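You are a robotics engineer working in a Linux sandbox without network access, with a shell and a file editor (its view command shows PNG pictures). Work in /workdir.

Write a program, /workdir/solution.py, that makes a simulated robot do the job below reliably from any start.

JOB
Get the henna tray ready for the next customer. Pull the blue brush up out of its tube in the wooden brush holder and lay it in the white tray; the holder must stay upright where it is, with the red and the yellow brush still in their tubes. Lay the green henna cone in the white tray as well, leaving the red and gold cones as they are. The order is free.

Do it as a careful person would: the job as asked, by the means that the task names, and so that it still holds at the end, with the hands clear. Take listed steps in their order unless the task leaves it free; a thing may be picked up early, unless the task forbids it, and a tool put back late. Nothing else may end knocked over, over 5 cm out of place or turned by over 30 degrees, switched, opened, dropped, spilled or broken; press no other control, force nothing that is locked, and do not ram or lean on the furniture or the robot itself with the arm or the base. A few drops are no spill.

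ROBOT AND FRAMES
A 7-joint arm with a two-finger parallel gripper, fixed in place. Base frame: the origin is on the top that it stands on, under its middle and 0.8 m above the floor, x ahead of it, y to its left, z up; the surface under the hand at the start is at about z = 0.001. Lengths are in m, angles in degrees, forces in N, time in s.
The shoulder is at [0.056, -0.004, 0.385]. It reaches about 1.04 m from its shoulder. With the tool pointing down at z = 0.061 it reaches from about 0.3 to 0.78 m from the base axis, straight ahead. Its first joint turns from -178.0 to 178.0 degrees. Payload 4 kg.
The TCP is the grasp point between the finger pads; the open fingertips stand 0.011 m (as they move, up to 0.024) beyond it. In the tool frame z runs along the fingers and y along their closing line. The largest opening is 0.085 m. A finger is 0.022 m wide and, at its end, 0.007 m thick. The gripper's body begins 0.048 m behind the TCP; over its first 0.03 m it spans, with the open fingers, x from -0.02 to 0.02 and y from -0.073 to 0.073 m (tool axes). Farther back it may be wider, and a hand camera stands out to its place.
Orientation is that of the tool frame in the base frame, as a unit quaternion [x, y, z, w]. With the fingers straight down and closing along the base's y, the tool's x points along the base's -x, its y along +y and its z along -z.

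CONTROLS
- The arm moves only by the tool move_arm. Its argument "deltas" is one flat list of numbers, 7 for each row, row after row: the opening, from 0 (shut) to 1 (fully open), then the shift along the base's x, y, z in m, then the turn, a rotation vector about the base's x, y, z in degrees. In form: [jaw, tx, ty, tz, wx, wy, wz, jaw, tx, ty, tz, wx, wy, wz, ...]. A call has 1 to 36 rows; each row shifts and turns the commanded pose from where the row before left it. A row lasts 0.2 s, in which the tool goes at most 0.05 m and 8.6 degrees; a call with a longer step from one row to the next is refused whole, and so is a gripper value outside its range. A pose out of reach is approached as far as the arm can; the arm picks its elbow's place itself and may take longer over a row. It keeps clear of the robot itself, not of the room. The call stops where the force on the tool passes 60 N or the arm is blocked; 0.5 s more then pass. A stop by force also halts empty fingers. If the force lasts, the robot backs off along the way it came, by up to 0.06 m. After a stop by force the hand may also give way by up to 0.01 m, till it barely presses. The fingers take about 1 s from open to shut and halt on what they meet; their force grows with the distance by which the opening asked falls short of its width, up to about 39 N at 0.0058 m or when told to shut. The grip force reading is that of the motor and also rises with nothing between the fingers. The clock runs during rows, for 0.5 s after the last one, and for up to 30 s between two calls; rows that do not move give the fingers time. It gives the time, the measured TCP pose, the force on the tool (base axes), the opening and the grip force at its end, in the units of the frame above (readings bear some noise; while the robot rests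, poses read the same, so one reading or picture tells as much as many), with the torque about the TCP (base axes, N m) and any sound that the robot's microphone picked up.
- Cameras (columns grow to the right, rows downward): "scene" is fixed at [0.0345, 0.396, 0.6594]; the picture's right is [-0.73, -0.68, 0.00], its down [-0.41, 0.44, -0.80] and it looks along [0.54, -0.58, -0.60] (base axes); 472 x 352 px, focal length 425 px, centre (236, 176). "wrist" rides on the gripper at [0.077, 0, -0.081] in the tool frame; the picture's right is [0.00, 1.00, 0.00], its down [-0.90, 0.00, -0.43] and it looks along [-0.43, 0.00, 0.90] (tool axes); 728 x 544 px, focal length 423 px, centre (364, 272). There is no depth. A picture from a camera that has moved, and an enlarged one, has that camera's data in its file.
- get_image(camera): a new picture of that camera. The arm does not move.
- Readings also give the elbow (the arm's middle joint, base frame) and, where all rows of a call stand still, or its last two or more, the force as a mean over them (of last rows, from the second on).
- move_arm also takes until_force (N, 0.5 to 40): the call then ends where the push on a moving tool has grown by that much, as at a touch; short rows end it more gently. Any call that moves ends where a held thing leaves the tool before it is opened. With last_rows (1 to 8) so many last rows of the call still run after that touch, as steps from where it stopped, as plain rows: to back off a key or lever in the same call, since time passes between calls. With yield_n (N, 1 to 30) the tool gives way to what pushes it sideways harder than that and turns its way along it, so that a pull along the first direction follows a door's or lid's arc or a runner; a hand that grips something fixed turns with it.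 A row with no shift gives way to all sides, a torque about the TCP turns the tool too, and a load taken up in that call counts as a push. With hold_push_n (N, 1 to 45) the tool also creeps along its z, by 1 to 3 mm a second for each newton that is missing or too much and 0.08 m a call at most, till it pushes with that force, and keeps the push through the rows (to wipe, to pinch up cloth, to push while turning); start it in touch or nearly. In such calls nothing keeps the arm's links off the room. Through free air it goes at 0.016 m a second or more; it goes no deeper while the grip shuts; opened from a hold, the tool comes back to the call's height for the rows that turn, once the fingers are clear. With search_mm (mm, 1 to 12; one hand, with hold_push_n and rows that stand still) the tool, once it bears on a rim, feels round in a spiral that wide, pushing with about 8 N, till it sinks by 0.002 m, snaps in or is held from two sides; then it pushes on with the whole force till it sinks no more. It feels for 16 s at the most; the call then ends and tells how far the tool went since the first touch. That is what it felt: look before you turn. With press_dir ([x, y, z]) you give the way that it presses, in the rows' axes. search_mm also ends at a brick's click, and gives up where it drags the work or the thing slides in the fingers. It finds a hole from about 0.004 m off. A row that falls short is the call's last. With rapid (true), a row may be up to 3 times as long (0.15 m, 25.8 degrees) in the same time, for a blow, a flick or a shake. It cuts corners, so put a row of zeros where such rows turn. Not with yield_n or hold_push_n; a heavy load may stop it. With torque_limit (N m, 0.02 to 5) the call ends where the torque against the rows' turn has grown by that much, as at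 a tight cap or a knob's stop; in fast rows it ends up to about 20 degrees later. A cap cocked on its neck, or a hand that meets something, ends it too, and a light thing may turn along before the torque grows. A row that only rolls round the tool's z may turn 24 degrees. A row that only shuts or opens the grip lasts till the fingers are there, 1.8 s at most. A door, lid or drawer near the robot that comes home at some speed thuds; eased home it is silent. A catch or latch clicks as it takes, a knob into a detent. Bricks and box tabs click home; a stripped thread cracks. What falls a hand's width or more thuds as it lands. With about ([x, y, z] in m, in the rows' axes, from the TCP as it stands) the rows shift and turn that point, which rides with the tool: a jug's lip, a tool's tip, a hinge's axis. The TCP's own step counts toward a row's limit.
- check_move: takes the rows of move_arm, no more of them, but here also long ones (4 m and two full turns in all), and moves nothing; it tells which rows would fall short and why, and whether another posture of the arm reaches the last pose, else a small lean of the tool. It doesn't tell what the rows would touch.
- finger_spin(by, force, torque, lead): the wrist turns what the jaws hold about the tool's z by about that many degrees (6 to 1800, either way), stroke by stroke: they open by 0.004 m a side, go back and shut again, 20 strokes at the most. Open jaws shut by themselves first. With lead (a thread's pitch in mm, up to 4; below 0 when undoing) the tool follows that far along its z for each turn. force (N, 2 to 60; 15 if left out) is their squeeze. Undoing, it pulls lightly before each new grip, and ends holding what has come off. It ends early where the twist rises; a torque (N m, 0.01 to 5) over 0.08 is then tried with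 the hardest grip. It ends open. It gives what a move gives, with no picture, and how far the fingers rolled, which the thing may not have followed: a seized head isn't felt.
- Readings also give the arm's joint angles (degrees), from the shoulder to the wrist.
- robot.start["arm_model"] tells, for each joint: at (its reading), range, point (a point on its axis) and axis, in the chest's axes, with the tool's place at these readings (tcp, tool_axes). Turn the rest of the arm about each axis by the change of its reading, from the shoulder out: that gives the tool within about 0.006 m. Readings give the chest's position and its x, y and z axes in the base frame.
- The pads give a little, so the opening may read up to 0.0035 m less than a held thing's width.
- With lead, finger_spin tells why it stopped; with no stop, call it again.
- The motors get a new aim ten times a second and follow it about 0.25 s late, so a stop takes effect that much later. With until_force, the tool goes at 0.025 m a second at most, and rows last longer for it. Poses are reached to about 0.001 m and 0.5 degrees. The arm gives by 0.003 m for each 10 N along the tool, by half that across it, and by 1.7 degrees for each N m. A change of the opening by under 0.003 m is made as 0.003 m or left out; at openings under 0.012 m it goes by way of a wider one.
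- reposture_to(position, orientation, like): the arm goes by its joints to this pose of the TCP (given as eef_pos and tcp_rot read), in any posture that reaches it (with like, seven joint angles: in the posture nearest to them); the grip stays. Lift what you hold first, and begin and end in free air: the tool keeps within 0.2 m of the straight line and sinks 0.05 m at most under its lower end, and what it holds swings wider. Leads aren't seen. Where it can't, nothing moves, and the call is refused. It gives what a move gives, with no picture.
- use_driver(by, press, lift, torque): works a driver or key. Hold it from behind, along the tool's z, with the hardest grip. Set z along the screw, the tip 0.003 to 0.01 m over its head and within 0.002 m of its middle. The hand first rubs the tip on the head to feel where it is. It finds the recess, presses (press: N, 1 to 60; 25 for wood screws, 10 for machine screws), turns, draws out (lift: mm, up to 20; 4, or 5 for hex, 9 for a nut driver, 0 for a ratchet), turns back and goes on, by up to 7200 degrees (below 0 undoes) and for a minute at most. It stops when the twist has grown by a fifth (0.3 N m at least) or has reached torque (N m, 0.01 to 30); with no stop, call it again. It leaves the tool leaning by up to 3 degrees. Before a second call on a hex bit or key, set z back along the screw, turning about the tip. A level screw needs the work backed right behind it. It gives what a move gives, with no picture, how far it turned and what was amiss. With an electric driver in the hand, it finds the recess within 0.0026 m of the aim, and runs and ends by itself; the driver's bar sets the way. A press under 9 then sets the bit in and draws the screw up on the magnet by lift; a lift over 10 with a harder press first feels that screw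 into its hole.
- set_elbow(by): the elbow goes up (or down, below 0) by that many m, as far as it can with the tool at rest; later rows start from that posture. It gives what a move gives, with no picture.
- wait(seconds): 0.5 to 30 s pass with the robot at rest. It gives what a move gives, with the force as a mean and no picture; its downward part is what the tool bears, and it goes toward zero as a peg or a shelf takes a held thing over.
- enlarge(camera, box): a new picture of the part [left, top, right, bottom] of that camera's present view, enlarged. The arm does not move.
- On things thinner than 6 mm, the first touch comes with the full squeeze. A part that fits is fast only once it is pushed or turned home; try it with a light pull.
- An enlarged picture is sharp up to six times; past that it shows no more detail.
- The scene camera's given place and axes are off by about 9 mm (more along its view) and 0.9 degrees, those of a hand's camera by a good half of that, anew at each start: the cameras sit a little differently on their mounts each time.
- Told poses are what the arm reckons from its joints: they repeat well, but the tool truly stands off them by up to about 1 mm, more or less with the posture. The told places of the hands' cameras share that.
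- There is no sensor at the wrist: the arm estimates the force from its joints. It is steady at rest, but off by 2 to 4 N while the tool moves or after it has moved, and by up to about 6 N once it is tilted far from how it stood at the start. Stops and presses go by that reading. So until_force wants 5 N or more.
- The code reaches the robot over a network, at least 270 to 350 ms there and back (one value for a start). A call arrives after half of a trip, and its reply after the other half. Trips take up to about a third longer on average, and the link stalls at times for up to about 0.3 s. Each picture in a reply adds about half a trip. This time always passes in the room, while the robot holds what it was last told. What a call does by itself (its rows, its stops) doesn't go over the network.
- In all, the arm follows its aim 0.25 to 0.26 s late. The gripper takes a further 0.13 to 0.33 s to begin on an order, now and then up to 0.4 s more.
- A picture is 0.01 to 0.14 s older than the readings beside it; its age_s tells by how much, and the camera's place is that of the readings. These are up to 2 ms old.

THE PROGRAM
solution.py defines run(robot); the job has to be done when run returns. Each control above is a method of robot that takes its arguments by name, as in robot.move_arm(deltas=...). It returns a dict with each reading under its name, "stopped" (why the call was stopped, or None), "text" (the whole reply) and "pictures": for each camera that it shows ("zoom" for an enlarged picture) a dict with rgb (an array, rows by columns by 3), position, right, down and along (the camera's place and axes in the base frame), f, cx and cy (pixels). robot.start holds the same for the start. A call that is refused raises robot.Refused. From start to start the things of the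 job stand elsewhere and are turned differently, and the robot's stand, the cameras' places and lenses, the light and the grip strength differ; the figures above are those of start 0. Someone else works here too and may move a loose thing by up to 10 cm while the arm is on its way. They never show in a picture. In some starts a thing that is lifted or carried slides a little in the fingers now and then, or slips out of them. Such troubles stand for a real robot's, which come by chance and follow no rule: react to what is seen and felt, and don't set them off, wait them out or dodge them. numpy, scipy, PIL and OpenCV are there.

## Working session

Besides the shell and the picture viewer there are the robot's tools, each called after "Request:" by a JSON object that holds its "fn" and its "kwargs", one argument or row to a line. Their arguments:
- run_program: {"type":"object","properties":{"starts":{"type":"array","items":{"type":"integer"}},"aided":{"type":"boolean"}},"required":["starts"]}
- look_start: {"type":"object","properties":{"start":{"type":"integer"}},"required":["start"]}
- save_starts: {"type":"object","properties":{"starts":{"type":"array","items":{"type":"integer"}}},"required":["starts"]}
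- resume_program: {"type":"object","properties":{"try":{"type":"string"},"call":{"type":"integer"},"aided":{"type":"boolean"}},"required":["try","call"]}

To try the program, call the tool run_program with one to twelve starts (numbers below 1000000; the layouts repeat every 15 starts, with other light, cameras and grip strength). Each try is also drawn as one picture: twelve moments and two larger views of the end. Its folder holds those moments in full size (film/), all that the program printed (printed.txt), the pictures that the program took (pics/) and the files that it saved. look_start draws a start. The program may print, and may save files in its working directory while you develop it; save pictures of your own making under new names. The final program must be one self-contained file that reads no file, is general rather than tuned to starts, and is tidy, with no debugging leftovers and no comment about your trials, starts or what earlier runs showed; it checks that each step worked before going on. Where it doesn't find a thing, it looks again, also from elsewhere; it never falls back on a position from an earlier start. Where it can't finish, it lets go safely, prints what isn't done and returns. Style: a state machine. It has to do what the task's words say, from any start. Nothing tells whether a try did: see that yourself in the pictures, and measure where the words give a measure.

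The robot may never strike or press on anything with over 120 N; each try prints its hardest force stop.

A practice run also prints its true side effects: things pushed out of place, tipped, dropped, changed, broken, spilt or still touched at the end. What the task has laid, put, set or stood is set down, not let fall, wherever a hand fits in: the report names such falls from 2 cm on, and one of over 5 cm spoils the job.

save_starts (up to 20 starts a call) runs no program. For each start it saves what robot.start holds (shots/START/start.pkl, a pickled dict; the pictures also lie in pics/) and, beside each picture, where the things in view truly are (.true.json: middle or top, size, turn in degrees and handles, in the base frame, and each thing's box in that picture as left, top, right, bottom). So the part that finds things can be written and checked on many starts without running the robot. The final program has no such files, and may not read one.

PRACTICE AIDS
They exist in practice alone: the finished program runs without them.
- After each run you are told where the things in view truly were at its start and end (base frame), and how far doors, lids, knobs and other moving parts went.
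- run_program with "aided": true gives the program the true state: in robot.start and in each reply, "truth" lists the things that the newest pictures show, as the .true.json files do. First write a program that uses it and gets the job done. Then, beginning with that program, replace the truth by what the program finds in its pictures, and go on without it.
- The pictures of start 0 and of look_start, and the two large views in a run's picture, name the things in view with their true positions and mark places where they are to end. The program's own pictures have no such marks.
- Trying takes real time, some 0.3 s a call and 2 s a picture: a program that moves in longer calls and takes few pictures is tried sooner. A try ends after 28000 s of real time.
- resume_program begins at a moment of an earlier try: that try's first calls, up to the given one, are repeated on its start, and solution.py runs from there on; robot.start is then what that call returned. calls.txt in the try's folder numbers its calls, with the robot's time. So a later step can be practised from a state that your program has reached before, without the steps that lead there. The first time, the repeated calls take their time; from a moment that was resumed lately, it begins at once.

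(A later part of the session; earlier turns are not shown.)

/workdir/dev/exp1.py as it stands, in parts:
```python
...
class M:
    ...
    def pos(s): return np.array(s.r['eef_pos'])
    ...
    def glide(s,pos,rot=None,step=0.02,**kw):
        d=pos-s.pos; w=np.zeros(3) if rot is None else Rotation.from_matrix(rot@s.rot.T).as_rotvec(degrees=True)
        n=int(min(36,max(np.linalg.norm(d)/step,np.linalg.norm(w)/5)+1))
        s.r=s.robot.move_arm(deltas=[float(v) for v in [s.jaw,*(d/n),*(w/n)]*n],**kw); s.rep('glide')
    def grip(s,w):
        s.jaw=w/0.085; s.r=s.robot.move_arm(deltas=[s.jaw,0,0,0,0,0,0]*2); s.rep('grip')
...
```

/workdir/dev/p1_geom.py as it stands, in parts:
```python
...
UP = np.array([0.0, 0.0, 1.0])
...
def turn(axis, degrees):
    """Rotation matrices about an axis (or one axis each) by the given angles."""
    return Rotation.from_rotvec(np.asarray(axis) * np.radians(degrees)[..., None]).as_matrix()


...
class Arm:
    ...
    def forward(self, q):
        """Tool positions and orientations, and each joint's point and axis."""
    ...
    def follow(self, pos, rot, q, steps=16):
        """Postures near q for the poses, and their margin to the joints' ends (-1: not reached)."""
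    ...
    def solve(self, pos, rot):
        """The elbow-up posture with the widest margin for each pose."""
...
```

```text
968, -0.0878, 0.5101] F [0.4, 1.7, 1.1] w 0.085 0.1 [-40.7, -8.0, -0.5, 102.8, -29.8, 74.8, 70.1] None {}
swing [-26.  22. -10.  66.  -2.  79. -18.] t 22.8 [0.5797, -0.1523, 0.4865] F [-1.0, 0.5, -0.3] w 0.085 0.0 [-25.4, 22.3, -8.6, 65.9, -2.7, 78.8, -18.0] None {}
grasp 0.26235753723971367 [0.9848 0.     0.1736]
grip t 24.7 [0.5796, -0.1524, 0.4866] F [-1.1, 0.5, -0.4] w 0.085 0.1 [-25.4, 22.3, -8.6, 65.9, -2.7, 78.8, -18.0] None {'mean force': [-1.06, 0.51, -0.39], "joints allow a turn about the tool's z of": [170.0, -230.0]}
route 1
swing [ 22.  35.  26. 105. -12.  46. -99.] t 29.9 [0.4942, 0.0009, 0.196] F [0.0, -1.6, 0.8] w 0.085 0.0 [21.5, 35.2, 25.7, 104.3, -11.8, 45.9, -99.4] None {}
glide t 32.1 [0.4906, -0.007, 0.117] F [-0.7, -0.6, 0.3] w 0.085 0.0 [17.7, 43.5, 21.7, 108.2, -16.3, 33.4, -95.6] None {"joints allow a turn about the tool's z of": [120.0, -340.0]}
grip t 34.6 [0.4907, -0.0069, 0.1174] F [0.2, -1.5, 0.9] w 0.0464 0.1 [17.8, 43.4, 21.7, 108.3, -16.3, 33.2, -95.5] None {'mean force': [0.2, -1.47, 0.91], "joints allow a turn about the tool's z of": [120.0, -340.0]}
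glide t 39.1 [0.4923, -0.0011, 0.0262] F [-0.9, -1.8, -0.4] w 0.0464 0.1 [14.7, 55.1, 16.5, 107.0, -20.7, 23.2, -93.4] None {"joints allow a turn about the tool's z of": [120.0, -350.0]}
grip t 40.9 [0.4921, -0.0011, 0.0265] F [-0.8, -1.8, -0.2] w 0.0191 22.1 [14.7, 55.0, 16.5, 107.0, -20.7, 23.2, -93.4] None {'mean force': [-0.85, -1.81, -0.31], "joints allow a turn about the tool's z of": [120.0, -350.0]}
glide t 42.9 [0.4921, -0.0012, 0.0769] F [-1.1, -1.4, -2.1] w 0.0 16.7 [16.8, 48.7, 19.7, 107.7, -19.0, 29.3, -94.2] stopped in row 6: the held thing left the tool; the commanded pose is now the measured one {"joints allow a turn about the tool's z of": [120.0, -350.0], 'stopped in row 6': 'the held thing left the tool; the commanded pose is now the measured one'}
   CHANGED cone up henna cone [ 0.484 -0.029  0.01 ] -> [ 0.487 -0.024  0.01 ] -19.0 0
time: 42.9
eef_pos: [0.4921, -0.0012, 0.0769]
tcp_rot: [-0.587, 0.807, -0.028, -0.045]
contact_force: [-1.1, -1.4, -2.1]
ft_torque: [0.2, -0.14, -0.12]
gripper_width: 0.0
gripper_force: 16.7
joint angles: [16.8, 48.7, 19.7, 107.7, -19.0, 29.3, -94.2]
elbow: [0.3652, 0.086, 0.6609]
joints allow a turn about the tool's z of: [120.0, -350.0]
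chest position: [0.0, -0.0, 0.3847]
chest axes: [[1.0, 0.0, 0.0], [0.0, 1.0, 0.0], [0.0, 0.0, 1.0]]
stopped in row 6: the held thing left the tool; the commanded pose is now the measured one

start 12: the program ran to its end; ended at 36 s after 18 calls; force stops 0; side effects: none; picture: runs/006_start12/film.png
truly, at the start (base frame, m): blue dye brush middle [0.344, 0.274, 0.097], turned -45.0 degrees; henna cone tray top [0.694, -0.178, 0.006], turned -99.0 degrees; henna cone middle [0.373, 0.041, 0.01], turned 140.0 degrees; red dye brush middle [0.298, 0.32, 0.097], turned -45.0 degrees; yellow dye brush middle [0.39, 0.228, 0.097], turned -45.0 degrees; brush stand middle [0.339, 0.269, 0.037], turned -45.0 degrees; henna cone middle [0.716, -0.045, 0.016], turned -98.0 degrees; henna cone middle [0.71, -0.076, 0.016], turned -100.0 degrees; henna cone tray middle [0.694, -0.178, 0.015], turned -99.0 degrees; price stand middle [0.347, -0.219, 0.05], turned 135.0 degrees
truly, at the end (base frame, m): blue dye brush middle [0.344, 0.274, 0.097], turned -45.0 degrees; henna cone tray top [0.694, -0.178, 0.006], turned -99.0 degrees; henna cone middle [0.373, 0.04, 0.01], turned 140.0 degrees; red dye brush middle [0.298, 0.32, 0.097], turned -45.0 degrees; yellow dye brush middle [0.39, 0.228, 0.097], turned -45.0 degrees; brush stand middle [0.339, 0.269, 0.037], turned -45.0 degrees; price stand middle [0.347, -0.219, 0.05], turned 135.0 degrees; henna cone tray middle [0.694, -0.178, 0.015], turned -99.0 degrees; henna cone middle [0.716, -0.045, 0.016], turned -98.0 degrees
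2, -15.1, -3.3, 104.2, -1.5, 71.6, 46.2] None {}
swing [-45.  -8.  -4. 103. -31.  75.  71.] t 11.5 [0.3977, -0.0871, 0.5105] F [-0.3, 0.4, -1.8] w 0.0852 0.0 [-42.7, -8.0, -2.4, 102.7, -30.1, 74.8, 70.0] None {}
swing [-26.  22. -10.  66.  -2.  79. -18.] t 17.4 [0.5797, -0.1527, 0.4864] F [-0.4, -1.5, -0.4] w 0.0852 0.0 [-25.6, 22.4, -8.8, 65.8, -2.7, 78.9, -18.0] None {}
grasp 0.30747978049449054 [ 0.9848  0.     -0.1736]
grip t 19.2 [0.5797, -0.1527, 0.4864] F [-0.5, -1.5, -0.4] w 0.0852 0.1 [-25.6, 22.3, -8.8, 65.8, -2.7, 78.9, -18.0] None {'mean force': [-0.55, -1.48, -0.55], "joints allow a turn about the tool's z of": [170.0, -230.0]}
route 1
swing [ -1.  30. -22. 118.  24.  49.  13.] t 22.5 [0.3728, 0.0414, 0.1948] F [1.1, -2.5, 1.2] w 0.0852 0.1 [-1.2, 30.1, -21.8, 117.5, 23.6, 48.8, 13.1] None {}
glide t 24.6 [0.3607, 0.0258, 0.1179] F [0.9, -0.2, -0.8] w 0.0852 0.0 [2.4, 39.2, -14.8, 123.4, 31.9, 34.0, 6.4] None {"joints allow a turn about the tool's z of": [280.0, -210.0]}
grip t 27.0 [0.3607, 0.0258, 0.1182] F [1.1, -0.3, -0.9] w 0.0464 0.0 [2.4, 39.1, -14.7, 123.5, 32.0, 33.9, 6.3] None {'mean force': [1.07, -0.44, -0.83], "joints allow a turn about the tool's z of": [280.0, -210.0]}
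glide t 31.4 [0.3574, 0.0213, 0.0275] F [-1.4, -1.6, 1.1] w 0.0464 0.0 [9.4, 52.5, -4.2, 123.8, 39.1, 18.7, -1.2] None {"joints allow a turn about the tool's z of": [280.0, -210.0]}
grip t 33.5 [0.3584, 0.0221, 0.0327] F [-1.0, -0.8, 12.6] w 0.0144 20.2 [9.1, 51.7, -4.6, 124.0, 38.9, 19.2, -1.0] None {'mean force': [-1.24, -1.2, 6.58], "joints allow a turn about the tool's z of": [280.0, -210.0]}
glide t 34.7 [0.3574, 0.0213, 0.053] F [0.5, -1.5, -0.2] w 0.0 14.9 [7.4, 48.5, -6.9, 124.5, 37.5, 22.5, 0.6] stopped in row 4: the held thing left the tool; the commanded pose is now the measured one {"joints allow a turn about the tool's z of": [280.0, -210.0], 'stopped in row 4': 'the held thing left the tool; the commanded pose is now the measured one'}
time: 34.7
eef_pos: [0.3574, 0.0213, 0.053]
tcp_rot: [0.901, 0.418, -0.107, 0.051]
contact_force: [0.5, -1.5, -0.2]
ft_torque: [0.34, 0.1, -0.04]
gripper_width: 0.0
gripper_force: 14.9
joint angles: [7.4, 48.5, -6.9, 124.5, 37.5, 22.5, 0.6]
elbow: [0.3729, 0.0351, 0.664]
joints allow a turn about the tool's z of: [280.0, -210.0]
chest position: [0.0001, 0.0, 0.3847]
chest axes: [[1.0, 0.0, 0.0], [0.0, 1.0, 0.0], [0.0, 0.0, 1.0]]
stopped in row 4: the held thing left the tool; the commanded pose is now the measured one
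```

```bash
cd /workdir; for s in 4 6 8; do head -5 runs/006_start$s/printed.txt | cut -c1-300 | sed -e 's/{.*//'; done; python3 - <<'E'
import pickle,cv2,numpy as np
ims=[]
for s in (0,1,2,11,3,12):
    log=pickle.load(open(f'runs/006_start{s}/log.pkl','rb'))
    for e in log:
        if e['tag']=='cone up':
            im=e['pic']['rgb'][150:,214:514,::-1].copy(); cv2.putText(im,str(s),(4,20),0,0.7,(0,255,255),2); ims.append(im)
cv2.imwrite('dev/sheet.png',np.hstack(ims[:3]))
E
```

```text
glide t 1.5 [0.5529, -0.0043, 0.3604] F [1.0, -0.6, 1.7] w 0.0851 0.1 [-35.0, 43.0, -68.2, 78.1, 39.6, 84.3, 149.0] None 
swing [ 23. -15.  -2. 104.  -2.  72.  46.] t 7.7 [0.3322, 0.1416, 0.5045] F [0.6, -0.4, -0.1] w 0.0851 0.1 [21.1, -15.1, -3.8, 104.0, -2.2, 71.7, 46.9] None 
refused it found no way there; nothing moved
swing [-12. -12.  -4. 103. -16.  73.  59.] t 11.0 [0.3782, 0.0429, 0.4985] F [0.4, -1.3, 0.4] w 0.0851 0.0 [-10.4, -11.5, -3.0, 103.3, -16.0, 73.2, 58.3] None 
refused it found no way there; nothing moved
glide t 1.3 [0.5838, -0.1073, 0.3598] F [0.0, 0.2, -0.1] w 0.0852 0.0 [13.5, 38.0, 48.6, 71.2, -27.7, 82.4, -147.7] None 
swing [ 23. -15.  -2. 104.  -2.  72.  47.] t 12.0 [0.3316, 0.1409, 0.5047] F [-1.2, 0.7, -0.4] w 0.0852 0.0 [23.1, -15.2, -2.5, 104.0, -1.4, 71.9, 46.1] None 
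refused it found no way there; nothing moved
swing [-11. -12.  -3. 103. -16.  73.  58.] t 15.2 [0.3762, 0.0428, 0.4979] F [-0.3, 1.7, -0.4] w 0.0852 0.0 [-9.4, -11.6, -2.1, 103.4, -15.7, 73.4, 58.0] None 
refused it found no way there; nothing moved
glide t 1.5 [0.4748, 0.29, 0.3602] F [0.9, -0.2, 0.7] w 0.0851 0.1 [22.7, 30.5, -20.4, 76.1, 10.5, 75.2, 136.8] None 
swing [ 23. -15.  -2. 104.  -2.  72.  46.] t 7.1 [0.3317, 0.141, 0.5049] F [1.6, -0.3, -0.8] w 0.0851 0.1 [22.6, -15.3, -2.9, 104.2, -1.6, 71.6, 46.4] None 
refused it found no way there; nothing moved
swing [-11. -12.  -4. 104. -16.  73.  59.] t 10.3 [0.3772, 0.0427, 0.498] F [0.2, 1.1, 0.9] w 0.0851 0.0 [-9.7, -11.7, -2.2, 103.6, -16.0, 73.2, 58.4] None 
refused it found no way there; nothing moved
```

View /workdir/dev/sheet.png

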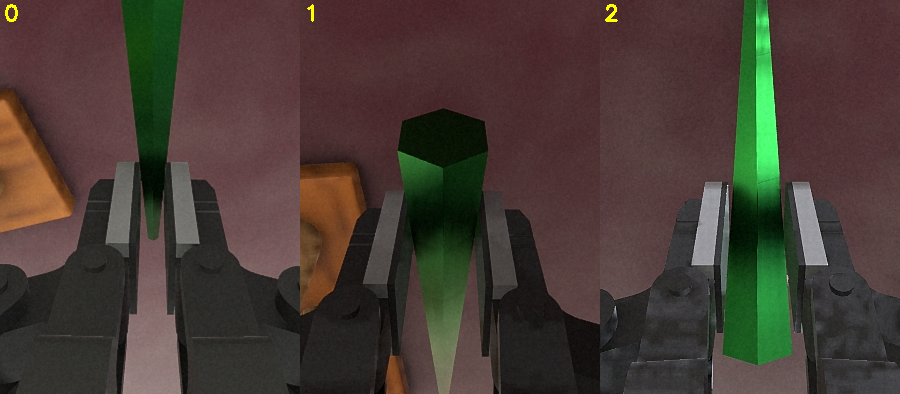

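```bash
cd /workdir && sed -e 's/None.*//' runs/006_start0/printed.txt | sed -e 's/\[[-0-9., ]*\] $//' | sed -n 5,24p | cut -c1-170
cat > dev/exp4.py <<'E'

import sys
def run(robot):
    out=open('out.txt','w'); sys.stdout=out
    m=M(robot); arm=m.arm; m.rep=lambda tag: None
    def cone():
        tr=robot.get_image(camera='scene')['truth']; return tr,[t for t in tr if t['name']=='henna cone'][0]
    def show(tag):
        t=cone()[1]; r=m.r; print(tag,r['time'],r['eef_pos'],'F',r['contact_force'],'w',r['gripper_width'],r['gripper_force'],'|',t['centre'],t['yaw'],t['tilt'],t['foot_top_z'],r['stopped'],flush=True)
    m.glide(m.pos+UP*max(0,0.3-m.pos[2]),step=0.04)
    for s,hard in ((0.042,1),(0.03,1),(0.055,1),(0.07,1),(0.042,0),(0.018,1)):
        for k in range(2):
            tr,t=cone(); d=-turn(UP,t['yaw'])[:,1]; p=np.array(t['centre'])+(s-0.07)*d
            Rs=np.array([np.stack([x,np.cross(-UP,x),-UP],1) for x in (d,-d)]); P=np.array([p[0],p[1],0.0275])
            q,mg=arm.solve(np.array([P,P])+UP*0.03,Rs); i=mg.argmax()
            if m.pos[2]>0.2:
                q2,_=arm.follow((P+UP*0.22)[None],Rs[i][None],q[i][None]); p2,R2,_,_=arm.forward(q2)
                m.r=robot.reposture_to(position=p2[0].tolist(),orientation=Rotation.from_matrix(R2[0]).as_quat().tolist(),like=q2[0].tolist())
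            m.jaw=0.046/0.085; m.glide(P+UP*0.025,Rs[i])
        m.glide(P,Rs[i],until_force=8); show(f'--- s={s} at')
        m.grip(0 if hard else 0.017); show('shut')
        m.glide(m.pos+UP*0.012,step=0.005); show('up')
        m.r=robot.wait(seconds=5); show('held')
        m.glide(P,step=0.005); m.grip(0.046); m.glide(P+UP*0.025)
E
cat dev/p1_geom.py dev/p3_plan.py dev/truthworld.py dev/exp1.py dev/exp4.py > solution.py
```

```text
grasp 0.3179673022445404 [-0.9848 -0.      0.1736]
grip t 24.3 [0.5793, -0.1529, 0.4862] F [0.0, 2.1, 1.7] w 0.0852 0.0 
route 1
swing [ -1.  48. -11.  74.  11.  65.  15.] t 27.2 [0.6055, 0.0321, 0.196] F [1.2, 0.8, -1.7] w 0.0852 0.0 
glide t 29.3 [0.5977, 0.0269, 0.1164] F [-0.8, 1.2, 0.6] w 0.0852 0.0 
grip t 31.9 [0.5973, 0.0267, 0.1167] F [-0.6, 1.2, 0.4] w 0.0465 0.1 
glide t 36.4 [0.6026, 0.03, 0.0267] F [0.3, 2.6, -0.8] w 0.0465 0.1 
grip t 38.4 [0.6026, 0.0301, 0.0268] F [0.5, 2.7, -1.0] w 0.0084 39.3 
glide t 40.6 [0.6027, 0.0298, 0.0875] F [1.0, 1.5, -1.9] w 0.0084 39.1 
   CHANGED cone up henna cone [0.577 0.017 0.01 ] -> [0.642 0.05  0.07 ] -62.0 2
lay 0.4949568414891796
route 2
swing [-13.  67.   5.  36. -11.  78. -84.] t 47.7 [0.7388, -0.1417, 0.1734] F [0.9, 1.3, -0.7] w 0.0084 39.0 
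swing [-13.  71.   6.  39. -13.  72. -83.] t 49.1 [0.7382, -0.1417, 0.113] F [1.2, 0.5, -1.4] w 0.0084 38.6 
   CHANGED cone lay entry henna cone [0.642 0.05  0.07 ] -> [ 0.73  -0.185  0.096] 169.0 2
lower t 53.7 [0.7393, -0.1423, 0.0343] F [1.8, 0.5, 1.1] w 0.0084 38.9 
   CHANGED cone lay henna cone [ 0.73  -0.185  0.096] -> [ 0.73  -0.185  0.017] 169.0 2
grip t 55.9 [0.7394, -0.1422, 0.0331] F [1.1, 0.7, 0.4] w 0.0219 0.0 
glide t 57.5 [0.7386, -0.1423, 0.1041] F [0.3, 1.5, -1.1] w 0.0219 0.0 
grasp 1.7379206366071172 [ 0.8192 -0.      0.5736]
```

Request:
{"fn": "run_program", "kwargs": {
  "starts": [2],
  "aided": true
}}

```text
start 2: the program ran to its end; ended at 138 s after 92 calls; force stops 0; side effects: none; picture: runs/007_start2/film.png
truly, at the start (base frame, m): blue dye brush middle [0.448, 0.171, 0.097], turned -45.0 degrees; henna cone tray top [0.767, -0.168, 0.006], turned 47.0 degrees; henna cone middle [0.655, 0.011, 0.01], turned 136.0 degrees; red dye brush middle [0.402, 0.217, 0.097], turned -45.0 degrees; yellow dye brush middle [0.494, 0.125, 0.097], turned -45.0 degrees; brush stand middle [0.443, 0.165, 0.037], turned -45.0 degrees; price stand middle [0.45, -0.322, 0.05], turned 135.0 degrees; henna cone middle [0.675, -0.267, 0.016], turned 48.0 degrees; henna cone middle [0.697, -0.245, 0.016], turned 46.0 degrees
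truly, at the end (base frame, m): blue dye brush middle [0.448, 0.171, 0.097], turned -45.0 degrees; henna cone tray top [0.767, -0.168, 0.006], turned 47.0 degrees; henna cone middle [0.655, 0.01, 0.01], turned 136.0 degrees; red dye brush middle [0.402, 0.217, 0.097], turned -45.0 degrees; yellow dye brush middle [0.494, 0.125, 0.097], turned -45.0 degrees; brush stand middle [0.443, 0.165, 0.037], turned -45.0 degrees; henna cone tray middle [0.767, -0.168, 0.015], turned 47.0 degrees; henna cone middle [0.697, -0.245, 0.016], turned 46.0 degrees; henna cone middle [0.675, -0.267, 0.016], turned 48.0 degrees; price stand middle [0.45, -0.322, 0.05], turned 135.0 degrees
```

```bash
cd /workdir; cat $(ls -d runs/*|tail -1)/out.txt
```

```text
--- s=0.042 at 11.9 [0.6347, -0.0093, 0.0272] F [0.7, 1.9, -2.0] w 0.0464 0.0 | [0.655, 0.011, 0.01] 136.0 0 [0.0, 0.02] None
shut 14.5 [0.6348, -0.0094, 0.0276] F [0.4, 1.5, -1.4] w 0.0196 42.3 | [0.655, 0.011, 0.01] 136.0 0 [0.0, 0.02] None
up 16.7 [0.6354, -0.0092, 0.0395] F [0.6, -0.6, -1.8] w 0.0196 41.8 | [0.655, 0.011, 0.021] 136.0 0 [0.011, 0.032] None
held 23.1 [0.6353, -0.0092, 0.0391] F [0.4, -0.2, -1.8] w 0.0196 41.5 | [0.655, 0.011, 0.021] 136.0 0 [0.011, 0.032] None
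--- s=0.03 at 33.5 [0.6269, -0.0178, 0.0276] F [0.2, 0.7, 0.4] w 0.0464 0.0 | [0.655, 0.011, 0.01] 136.0 0 [0.0, 0.02] None
shut 36.2 [0.627, -0.0178, 0.0281] F [0.0, 0.6, 0.8] w 0.0211 41.7 | [0.655, 0.011, 0.01] 136.0 0 [0.0, 0.02] None
up 38.3 [0.6274, -0.0182, 0.039] F [-0.3, 0.0, -0.6] w 0.0211 41.4 | [0.656, 0.011, 0.021] 136.0 0 [0.011, 0.032] None
held 44.8 [0.6276, -0.0182, 0.0392] F [-0.2, 0.0, -0.5] w 0.0211 41.5 | [0.656, 0.011, 0.021] 136.0 0 [0.011, 0.032] None
--- s=0.055 at 55.3 [0.6445, 0.0001, 0.0273] F [-0.5, 0.5, -0.7] w 0.046 0.0 | [0.655, 0.011, 0.01] 136.0 0 [0.0, 0.02] None
shut 58.0 [0.6445, 0.0001, 0.0278] F [-0.7, 0.2, -0.8] w 0.0176 41.9 | [0.656, 0.011, 0.01] 136.0 0 [0.0, 0.02] None
up 60.1 [0.6445, 0.0004, 0.04] F [0.3, -0.6, -1.7] w 0.0176 41.7 | [0.656, 0.011, 0.022] 136.0 0 [0.012, 0.033] None
held 66.5 [0.6448, 0.0002, 0.0401] F [0.3, -0.5, -2.0] w 0.0176 41.7 | [0.656, 0.011, 0.022] 136.0 0 [0.012, 0.033] None
--- s=0.07 at 77.0 [0.6556, 0.0109, 0.0268] F [0.1, 0.9, -0.4] w 0.046 0.0 | [0.655, 0.011, 0.01] 136.0 0 [0.0, 0.02] None
shut 79.6 [0.6553, 0.0112, 0.0272] F [-0.3, 0.8, -1.1] w 0.0152 42.2 | [0.655, 0.011, 0.01] 136.0 0 [0.0, 0.02] None
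up 81.7 [0.6551, 0.011, 0.0396] F [0.7, 0.7, -1.5] w 0.0152 41.7 | [0.655, 0.01, 0.022] 136.0 0 [0.012, 0.033] None
held 88.1 [0.6552, 0.011, 0.0396] F [0.5, 0.6, -1.6] w 0.0152 41.8 | [0.655, 0.01, 0.022] 136.0 0 [0.012, 0.033] None
--- s=0.042 at 98.9 [0.6361, -0.0099, 0.0267] F [0.3, -0.1, -0.6] w 0.046 0.2 | [0.655, 0.01, 0.01] 136.0 0 [0.0, 0.02] None
shut 101.9 [0.6361, -0.0098, 0.0271] F [1.0, 0.4, -2.4] w 0.0191 20.6 | [0.656, 0.01, 0.01] 136.0 0 [0.0, 0.02] None
up 104.1 [0.6361, -0.0102, 0.039] F [-0.6, 0.0, -1.7] w 0.0191 19.6 | [0.656, 0.01, 0.022] 136.0 0 [0.011, 0.032] None
held 110.4 [0.636, -0.0103, 0.0387] F [-0.6, 0.1, -1.5] w 0.0191 20.2 | [0.655, 0.01, 0.021] 136.0 0 [0.011, 0.032] None
--- s=0.018 at 121.0 [0.6187, -0.0271, 0.0273] F [0.0, -0.3, -1.8] w 0.046 0.0 | [0.655, 0.01, 0.01] 136.0 0 [0.0, 0.02] None
shut 124.0 [0.6183, -0.0271, 0.027] F [-1.9, 0.4, -1.1] w 0.0229 41.7 | [0.655, 0.01, 0.01] 136.0 0 [-0.001, 0.02] None
up 126.1 [0.618, -0.027, 0.0394] F [-0.3, 0.4, -2.9] w 0.0229 42.1 | [0.655, 0.01, 0.022] 136.0 0 [0.012, 0.033] None
held 132.5 [0.6181, -0.027, 0.0394] F [-0.6, 0.2, -2.8] w 0.0229 41.2 | [0.655, 0.01, 0.022] 136.0 0 [0.012, 0.033] None
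```

```bash
cd /workdir && cat > dev/exp5.py <<'E'

import sys
def run(robot):
    out=open('out.txt','w'); sys.stdout=out
    m=M(robot); arm=m.arm; m.rep=lambda tag: None
    def cone(): return [t for t in m.r['truth'] if t['name']=='henna cone'][0]
    def show(tag):
        t=cone(); r=m.r; print(tag,r['time'],'z',r['eef_pos'][2],'w',r['gripper_width'],r['gripper_force'],'|',((np.array(t['centre'])-m.pos)@m.rot*1000).round(),t['tilt'],t['foot_top_z'],r['stopped'],flush=True)
        return r['stopped'] or r['gripper_width']<0.003
    m.glide(m.pos+UP*max(0,0.3-m.pos[2]),step=0.04)
    def swing(P,R,q):
        q2,_=arm.follow(P[None],R[None],q[None]); p2,R2,_,_=arm.forward(q2)
        m.r=robot.reposture_to(position=p2[0].tolist(),orientation=Rotation.from_matrix(R2[0]).as_quat().tolist(),like=q2[0].tolist())
    for s in (0.042,0.042,0.05,0.036):
        for k in range(3):
            t=cone(); d=-turn(UP,t['yaw'])[:,1]; p=np.array(t['centre'])+(s-0.07)*d
            Rs=np.array([np.stack([x,np.cross(-UP,x),-UP],1) for x in (d,-d)]); P=np.array([p[0],p[1],0.027])
            q,mg=arm.solve(np.array([P,P])+UP*0.03,Rs); i=mg.argmax()
            if m.pos[2]>0.2: swing(P+UP*0.22,Rs[i],q[i])
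            m.jaw=0.046/0.085; m.glide(P+UP*0.025,Rs[i])
        m.glide(P,Rs[i],until_force=8); show(f'--- s={s} at')
        m.grip(0); show('shut')
        def seq():
            m.glide(m.pos+UP*0.03,step=0.01); yield 'up'
            m.glide(m.pos+UP*0.03,step=0.01); yield 'up'
            m.r=robot.wait(seconds=6); yield 'wait'
            m.glide(m.pos+[0,-0.08,0],step=0.02); yield 'side'
            swing(P+UP*0.1,Rs[i],q[i]); yield 'swing'
            swing(P+UP*0.05+[0,-0.05,0],turn(UP,25.)@Rs[i],q[i]); yield 'swing'
            swing(P+UP*0.05,Rs[i],q[i]); yield 'swing'
        for tag in seq():
            if show(tag): break
        else: m.glide(P,step=0.01)
        m.grip(0.046); m.glide(m.pos+UP*0.025); m.r=robot.wait(seconds=1)
E
cat dev/p1_geom.py dev/p3_plan.py dev/truthworld.py dev/exp1.py dev/exp5.py > solution.py
```

```text
(no output)
```

Request:
{"fn": "run_program", "kwargs": {
  "starts": [2,11],
  "aided": true
}}

```text
start 2: the program ran to its end; ended at 130 s after 63 calls; force stops 0; side effects: none; picture: runs/008_start2/film.png
truly, at the start (base frame, m): blue dye brush middle [0.448, 0.171, 0.097], turned -45.0 degrees; henna cone tray top [0.767, -0.168, 0.006], turned 47.0 degrees; henna cone middle [0.655, 0.011, 0.01], turned 136.0 degrees; red dye brush middle [0.402, 0.217, 0.097], turned -45.0 degrees; yellow dye brush middle [0.494, 0.125, 0.097], turned -45.0 degrees; brush stand middle [0.443, 0.165, 0.037], turned -45.0 degrees; price stand middle [0.45, -0.322, 0.05], turned 135.0 degrees; henna cone middle [0.675, -0.267, 0.016], turned 48.0 degrees; henna cone middle [0.697, -0.245, 0.016], turned 46.0 degrees
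truly, at the end (base frame, m): blue dye brush middle [0.448, 0.171, 0.097], turned -45.0 degrees; henna cone tray top [0.767, -0.168, 0.006], turned 47.0 degrees; henna cone middle [0.631, -0.071, 0.008], turned 153.0 degrees; red dye brush middle [0.402, 0.217, 0.097], turned -45.0 degrees; yellow dye brush middle [0.494, 0.125, 0.097], turned -45.0 degrees; brush stand middle [0.443, 0.165, 0.037], turned -45.0 degrees; henna cone middle [0.697, -0.245, 0.016], turned 46.0 degrees; henna cone middle [0.675, -0.267, 0.016], turned 48.0 degrees; henna cone tray middle [0.767, -0.168, 0.015], turned 47.0 degrees; price stand middle [0.45, -0.322, 0.05], turned 135.0 degrees

start 11: the program ran to its end; ended at 80 s after 41 calls; force stops 0; side effects: none; picture: runs/008_start11/film.png
truly, at the start (base frame, m): blue dye brush middle [0.478, 0.252, 0.097], turned -45.0 degrees; henna cone tray top [0.745, -0.131, 0.006], turned 80.0 degrees; henna cone middle [0.484, -0.029, 0.01], turned -18.0 degrees; red dye brush middle [0.432, 0.298, 0.097], turned -45.0 degrees; yellow dye brush middle [0.524, 0.206, 0.097], turned -45.0 degrees; brush stand middle [0.473, 0.247, 0.037], turned -45.0 degrees; price stand middle [0.48, -0.241, 0.05], turned 135.0 degrees; henna cone middle [0.728, -0.234, 0.016], turned 79.0 degrees; henna cone middle [0.721, -0.264, 0.016], turned 81.0 degrees; henna cone tray middle [0.745, -0.131, 0.015], turned 80.0 degrees
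truly, at the end (base frame, m): blue dye brush middle [0.478, 0.252, 0.097], turned -45.0 degrees; henna cone tray top [0.745, -0.131, 0.006], turned 80.0 degrees; henna cone middle [0.406, -0.008, 0.001], turned -177.0 degrees; red dye brush middle [0.432, 0.298, 0.097], turned -45.0 degrees; yellow dye brush middle [0.524, 0.206, 0.097], turned -45.0 degrees; brush stand middle [0.473, 0.247, 0.037], turned -45.0 degrees; price stand middle [0.48, -0.241, 0.05], turned 135.0 degrees; henna cone middle [0.728, -0.234, 0.016], turned 79.0 degrees; henna cone tray middle [0.745, -0.131, 0.015], turned 80.0 degrees; henna cone middle [0.721, -0.264, 0.016], turned 81.0 degrees
```

```bash
cd /workdir; for d in $(ls -d runs/*|tail -2); do echo $d; cat $d/out.txt | cut -c1-130; done
```

```text
runs/008_start11
--- s=0.042 at 13.5 z 0.0271 w 0.0464 0.0 | [28. -0. 17.] 0 [0.0, 0.02] None
shut 15.4 z 0.0274 w 0.0195 22.2 | [28. -1. 17.] 1 [-0.001, 0.021] None
up 17.1 z 0.057 w 0.0195 22.1 | [28. -1. 17.] 1 [0.029, 0.05] None
up 18.5 z 0.088 w 0.0195 22.0 | [28. -1. 17.] 1 [0.06, 0.081] None
wait 25.4 z 0.0876 w 0.0195 21.8 | [28. -1. 18.] 1 [0.06, 0.081] None
side 27.1 z 0.087 w 0.0 17.2 | [-18.  19.  86.] 173 [-0.018, 0.02] stopped in row 5: the held thing left the tool; the commanded p
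--- s=0.042 at 43.8 z 0.0494 w 0.046 0.0 | [28.  2. 48.] 173 [-0.018, 0.02] None
shut 45.7 z 0.0491 w 0.0 17.2 | [28.  1. 48.] 173 [-0.018, 0.02] None
up 47.4 z 0.0785 w 0.0 16.9 | [28.  1. 77.] 173 [-0.018, 0.02] None
--- s=0.05 at 57.0 z 0.0929 w 0.0464 0.1 | [25.  2. 92.] 173 [-0.018, 0.02] None
shut 58.9 z 0.0927 w 0.0 16.1 | [25.  2. 92.] 173 [-0.018, 0.02] None
up 60.6 z 0.1231 w 0.0 15.9 | [ 26.   1. 122.] 173 [-0.018, 0.02] None
--- s=0.036 at 70.5 z 0.1165 w 0.046 0.1 | [ 27.   4. 116.] 173 [-0.018, 0.02] None
shut 72.6 z 0.1166 w 0.0 14.9 | [ 27.   4. 116.] 173 [-0.018, 0.02] None
up 74.3 z 0.1471 w 0.0 14.7 | [ 26.   3. 146.] 173 [-0.018, 0.02] None
runs/008_start2
--- s=0.042 at 11.6 z 0.027 w 0.0464 0.1 | [-27.   0.  17.] 0 [0.0, 0.02] None
shut 13.7 z 0.027 w 0.0191 42.3 | [-28.  -0.  17.] 0 [0.0, 0.02] None
up 15.2 z 0.0568 w 0.0191 41.4 | [-27.   0.  17.] 0 [0.029, 0.05] None
up 16.9 z 0.087 w 0.0191 41.9 | [-28.   0.  17.] 0 [0.06, 0.08] None
wait 23.8 z 0.0867 w 0.0191 41.9 | [-28.   0.  16.] 0 [0.059, 0.08] None
side 25.7 z 0.0866 w 0.0191 0.9 | [-24.   0.  33.] 26 [0.013, 0.093] None
swing 26.7 z 0.0867 w 0.0 34.0 | [-13.   7.  79.] 60 [-0.01, 0.026] the held thing left the tool; the commanded pose is now the me
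--- s=0.042 at 37.7 z 0.0267 w 0.046 0.1 | [-28.  -0.  19.] 60 [-0.01, 0.026] None
shut 39.8 z 0.0266 w 0.0191 41.7 | [-28.   2.  19.] 59 [-0.01, 0.026] None
up 41.4 z 0.0566 w 0.0191 42.0 | [-28.   2.  19.] 59 [0.02, 0.056] None
up 43.1 z 0.0873 w 0.0191 41.2 | [-28.   2.  19.] 59 [0.051, 0.086] None
wait 50.0 z 0.087 w 0.0191 41.9 | [-28.   2.  19.] 59 [0.051, 0.086] None
side 51.8 z 0.0859 w 0.0191 42.1 | [-28.   2.  19.] 59 [0.049, 0.086] None
swing 53.4 z 0.1273 w 0.0191 42.1 | [-28.   2.  18.] 59 [0.091, 0.126] None
swing 55.7 z 0.0767 w 0.0191 41.9 | [-27.   2.  19.] 59 [0.04, 0.076] None
swing 58.0 z 0.0771 w 0.0191 41.8 | [-27.   2.  19.] 59 [0.04, 0.076] None
--- s=0.05 at 70.2 z 0.0275 w 0.046 0.0 | [-19.   0.  19.] 60 [-0.01, 0.026] None
shut 72.3 z 0.0273 w 0.0185 41.5 | [-20.   2.  19.] 60 [-0.01, 0.026] None
up 74.0 z 0.0574 w 0.0185 41.7 | [-20.   2.  19.] 60 [0.02, 0.056] None
up 75.7 z 0.0867 w 0.0185 42.3 | [-19.   2.  20.] 60 [0.05, 0.085] None
wait 82.7 z 0.0871 w 0.0185 41.8 | [-19.   2.  19.] 60 [0.05, 0.085] None
side 84.3 z 0.0873 w 0.0185 41.0 | [-20.   2.  19.] 59 [0.05, 0.085] None
swing 85.8 z 0.1277 w 0.0185 42.4 | [-20.   2.  20.] 60 [0.091, 0.126] None
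swing 88.2 z 0.077 w 0.0185 42.3 | [-20.   2.  20.] 59 [0.04, 0.075] None
swing 90.5 z 0.0772 w 0.018 42.4 | [-19.   2.  18.] 54 [0.042, 0.076] None
--- s=0.036 at 102.9 z 0.0274 w 0.046 0.1 | [-35.  -0.  19.] 60 [-0.01, 0.026] None
shut 105.0 z 0.0275 w 0.0205 41.7 | [-35.   1.  20.] 58 [-0.01, 0.026] None
up 106.5 z 0.0577 w 0.0205 41.8 | [-34.   1.  20.] 58 [0.02, 0.056] None
up 108.2 z 0.0876 w 0.0205 41.6 | [-34.   2.  20.] 58 [0.051, 0.086] None
wait 115.1 z 0.0869 w 0.0205 42.0 | [-34.   2.  19.] 58 [0.05, 0.085] None
side 117.0 z 0.0874 w 0.02 41.5 | [-34.   2.  18.] 53 [0.051, 0.087] None
swing 118.5 z 0.1275 w 0.02 41.7 | [-34.   2.  18.] 51 [0.091, 0.127] None
swing 120.9 z 0.0772 w 0.02 41.4 | [-34.   2.  18.] 51 [0.041, 0.077] None
swing 123.2 z 0.0768 w 0.02 41.8 | [-34.   2.  19.] 51 [0.04, 0.076] None
```

```bash
cd /workdir; ls -l --time-style=full-iso -d runs/*/film.png | awk '{print $7,$9}' | cut -c1-8,19- | tr '\n' ';'; echo; cat > dev/col.py <<'E'
import pickle,glob,numpy as np,cv2
exec(open('dev/p1_geom.py').read()); exec(open('dev/truthworld.py').read())
def proj(p,X):
    d=X-p['position']; z=d@p['along']; return np.stack([p['cx']+p['f']*(d@p['right'])/z,p['cy']+p['f']*(d@p['down'])/z],-1)
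tiles=[]
for f in sorted(glob.glob('runs/006*/log.pkl'))+['runs/003_start9/log.pkl']:
    log=pickle.load(open(f,'rb')); S=[e for e in log if e['tag']=='survey']
    if len(S)<3: continue
    e=S[1] if '003' not in f else S[2]; im=e['pic']['rgb']
    tiles.append([cv2.resize(x['pic']['rgb'][:,:,::-1],(400,300),interpolation=cv2.INTER_AREA) for x in S])
    T={t['name']:t for x in S for t in x['truth']}
    def col(X,ee=e):
        uv=proj(ee['pic'],np.array(X,float)).round().astype(int); 
        if not(3<uv[0]<724 and 3<uv[1]<540): return None
        return np.median(ee['pic']['rgb'][uv[1]-2:uv[1]+3,uv[0]-2:uv[0]+3].reshape(-1,3),0).astype(int).tolist()
    tr=T['henna cone tray']; c=tr.get('top',tr.get('centre'))
    ps=np.array(T['price stand']['centre'])
    print(f.split('/')[1][4:],'tray',col([c[0],c[1],0.006],S[2]),'table',col(ps*[1,1,0]+[0.02,0.15,0],S[2]),'card',col(ps+[0.03,-0.03,0.03],S[2]),col(ps+[0.03,-0.03,0.03],S[1]))
cv2.imwrite('dev/sheet.png',np.vstack([np.hstack([tiles[i][k] for i in (0,3,4,7)]) for k in range(3)]))
E
python3 dev/col.py
```

```text
00:00:00 runs/002_start9/film.png;00:00:00 runs/003_start9/film.png;00:00:00 runs/004_start9/film.png;00:00:00 runs/005_start9/film.png;00:00:00 runs/006_start0/film.png;00:00:00 runs/006_start1/film.png;00:00:00 runs/006_start10/film.png;00:00:00 runs/006_start11/film.png;00:00:00 runs/006_start12/film.png;00:00:00 runs/006_start2/film.png;00:00:00 runs/006_start3/film.png;00:00:00 runs/006_start4/film.png;00:00:00 runs/006_start5/film.png;00:00:00 runs/006_start6/film.png;00:00:00 runs/006_start7/film.png;00:00:00 runs/006_start8/film.png;00:00:00 runs/007_start2/film.png;00:00:00 runs/008_start11/film.png;00:00:00 runs/008_start2/film.png;Traceback (most recent call last):
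  File "/workdir/dev/col.py", line 17, in <module>
    ps=np.array(T['price stand']['centre'])
                ~^^^^^^^^^^^^^^^
KeyError: 'price stand'
```

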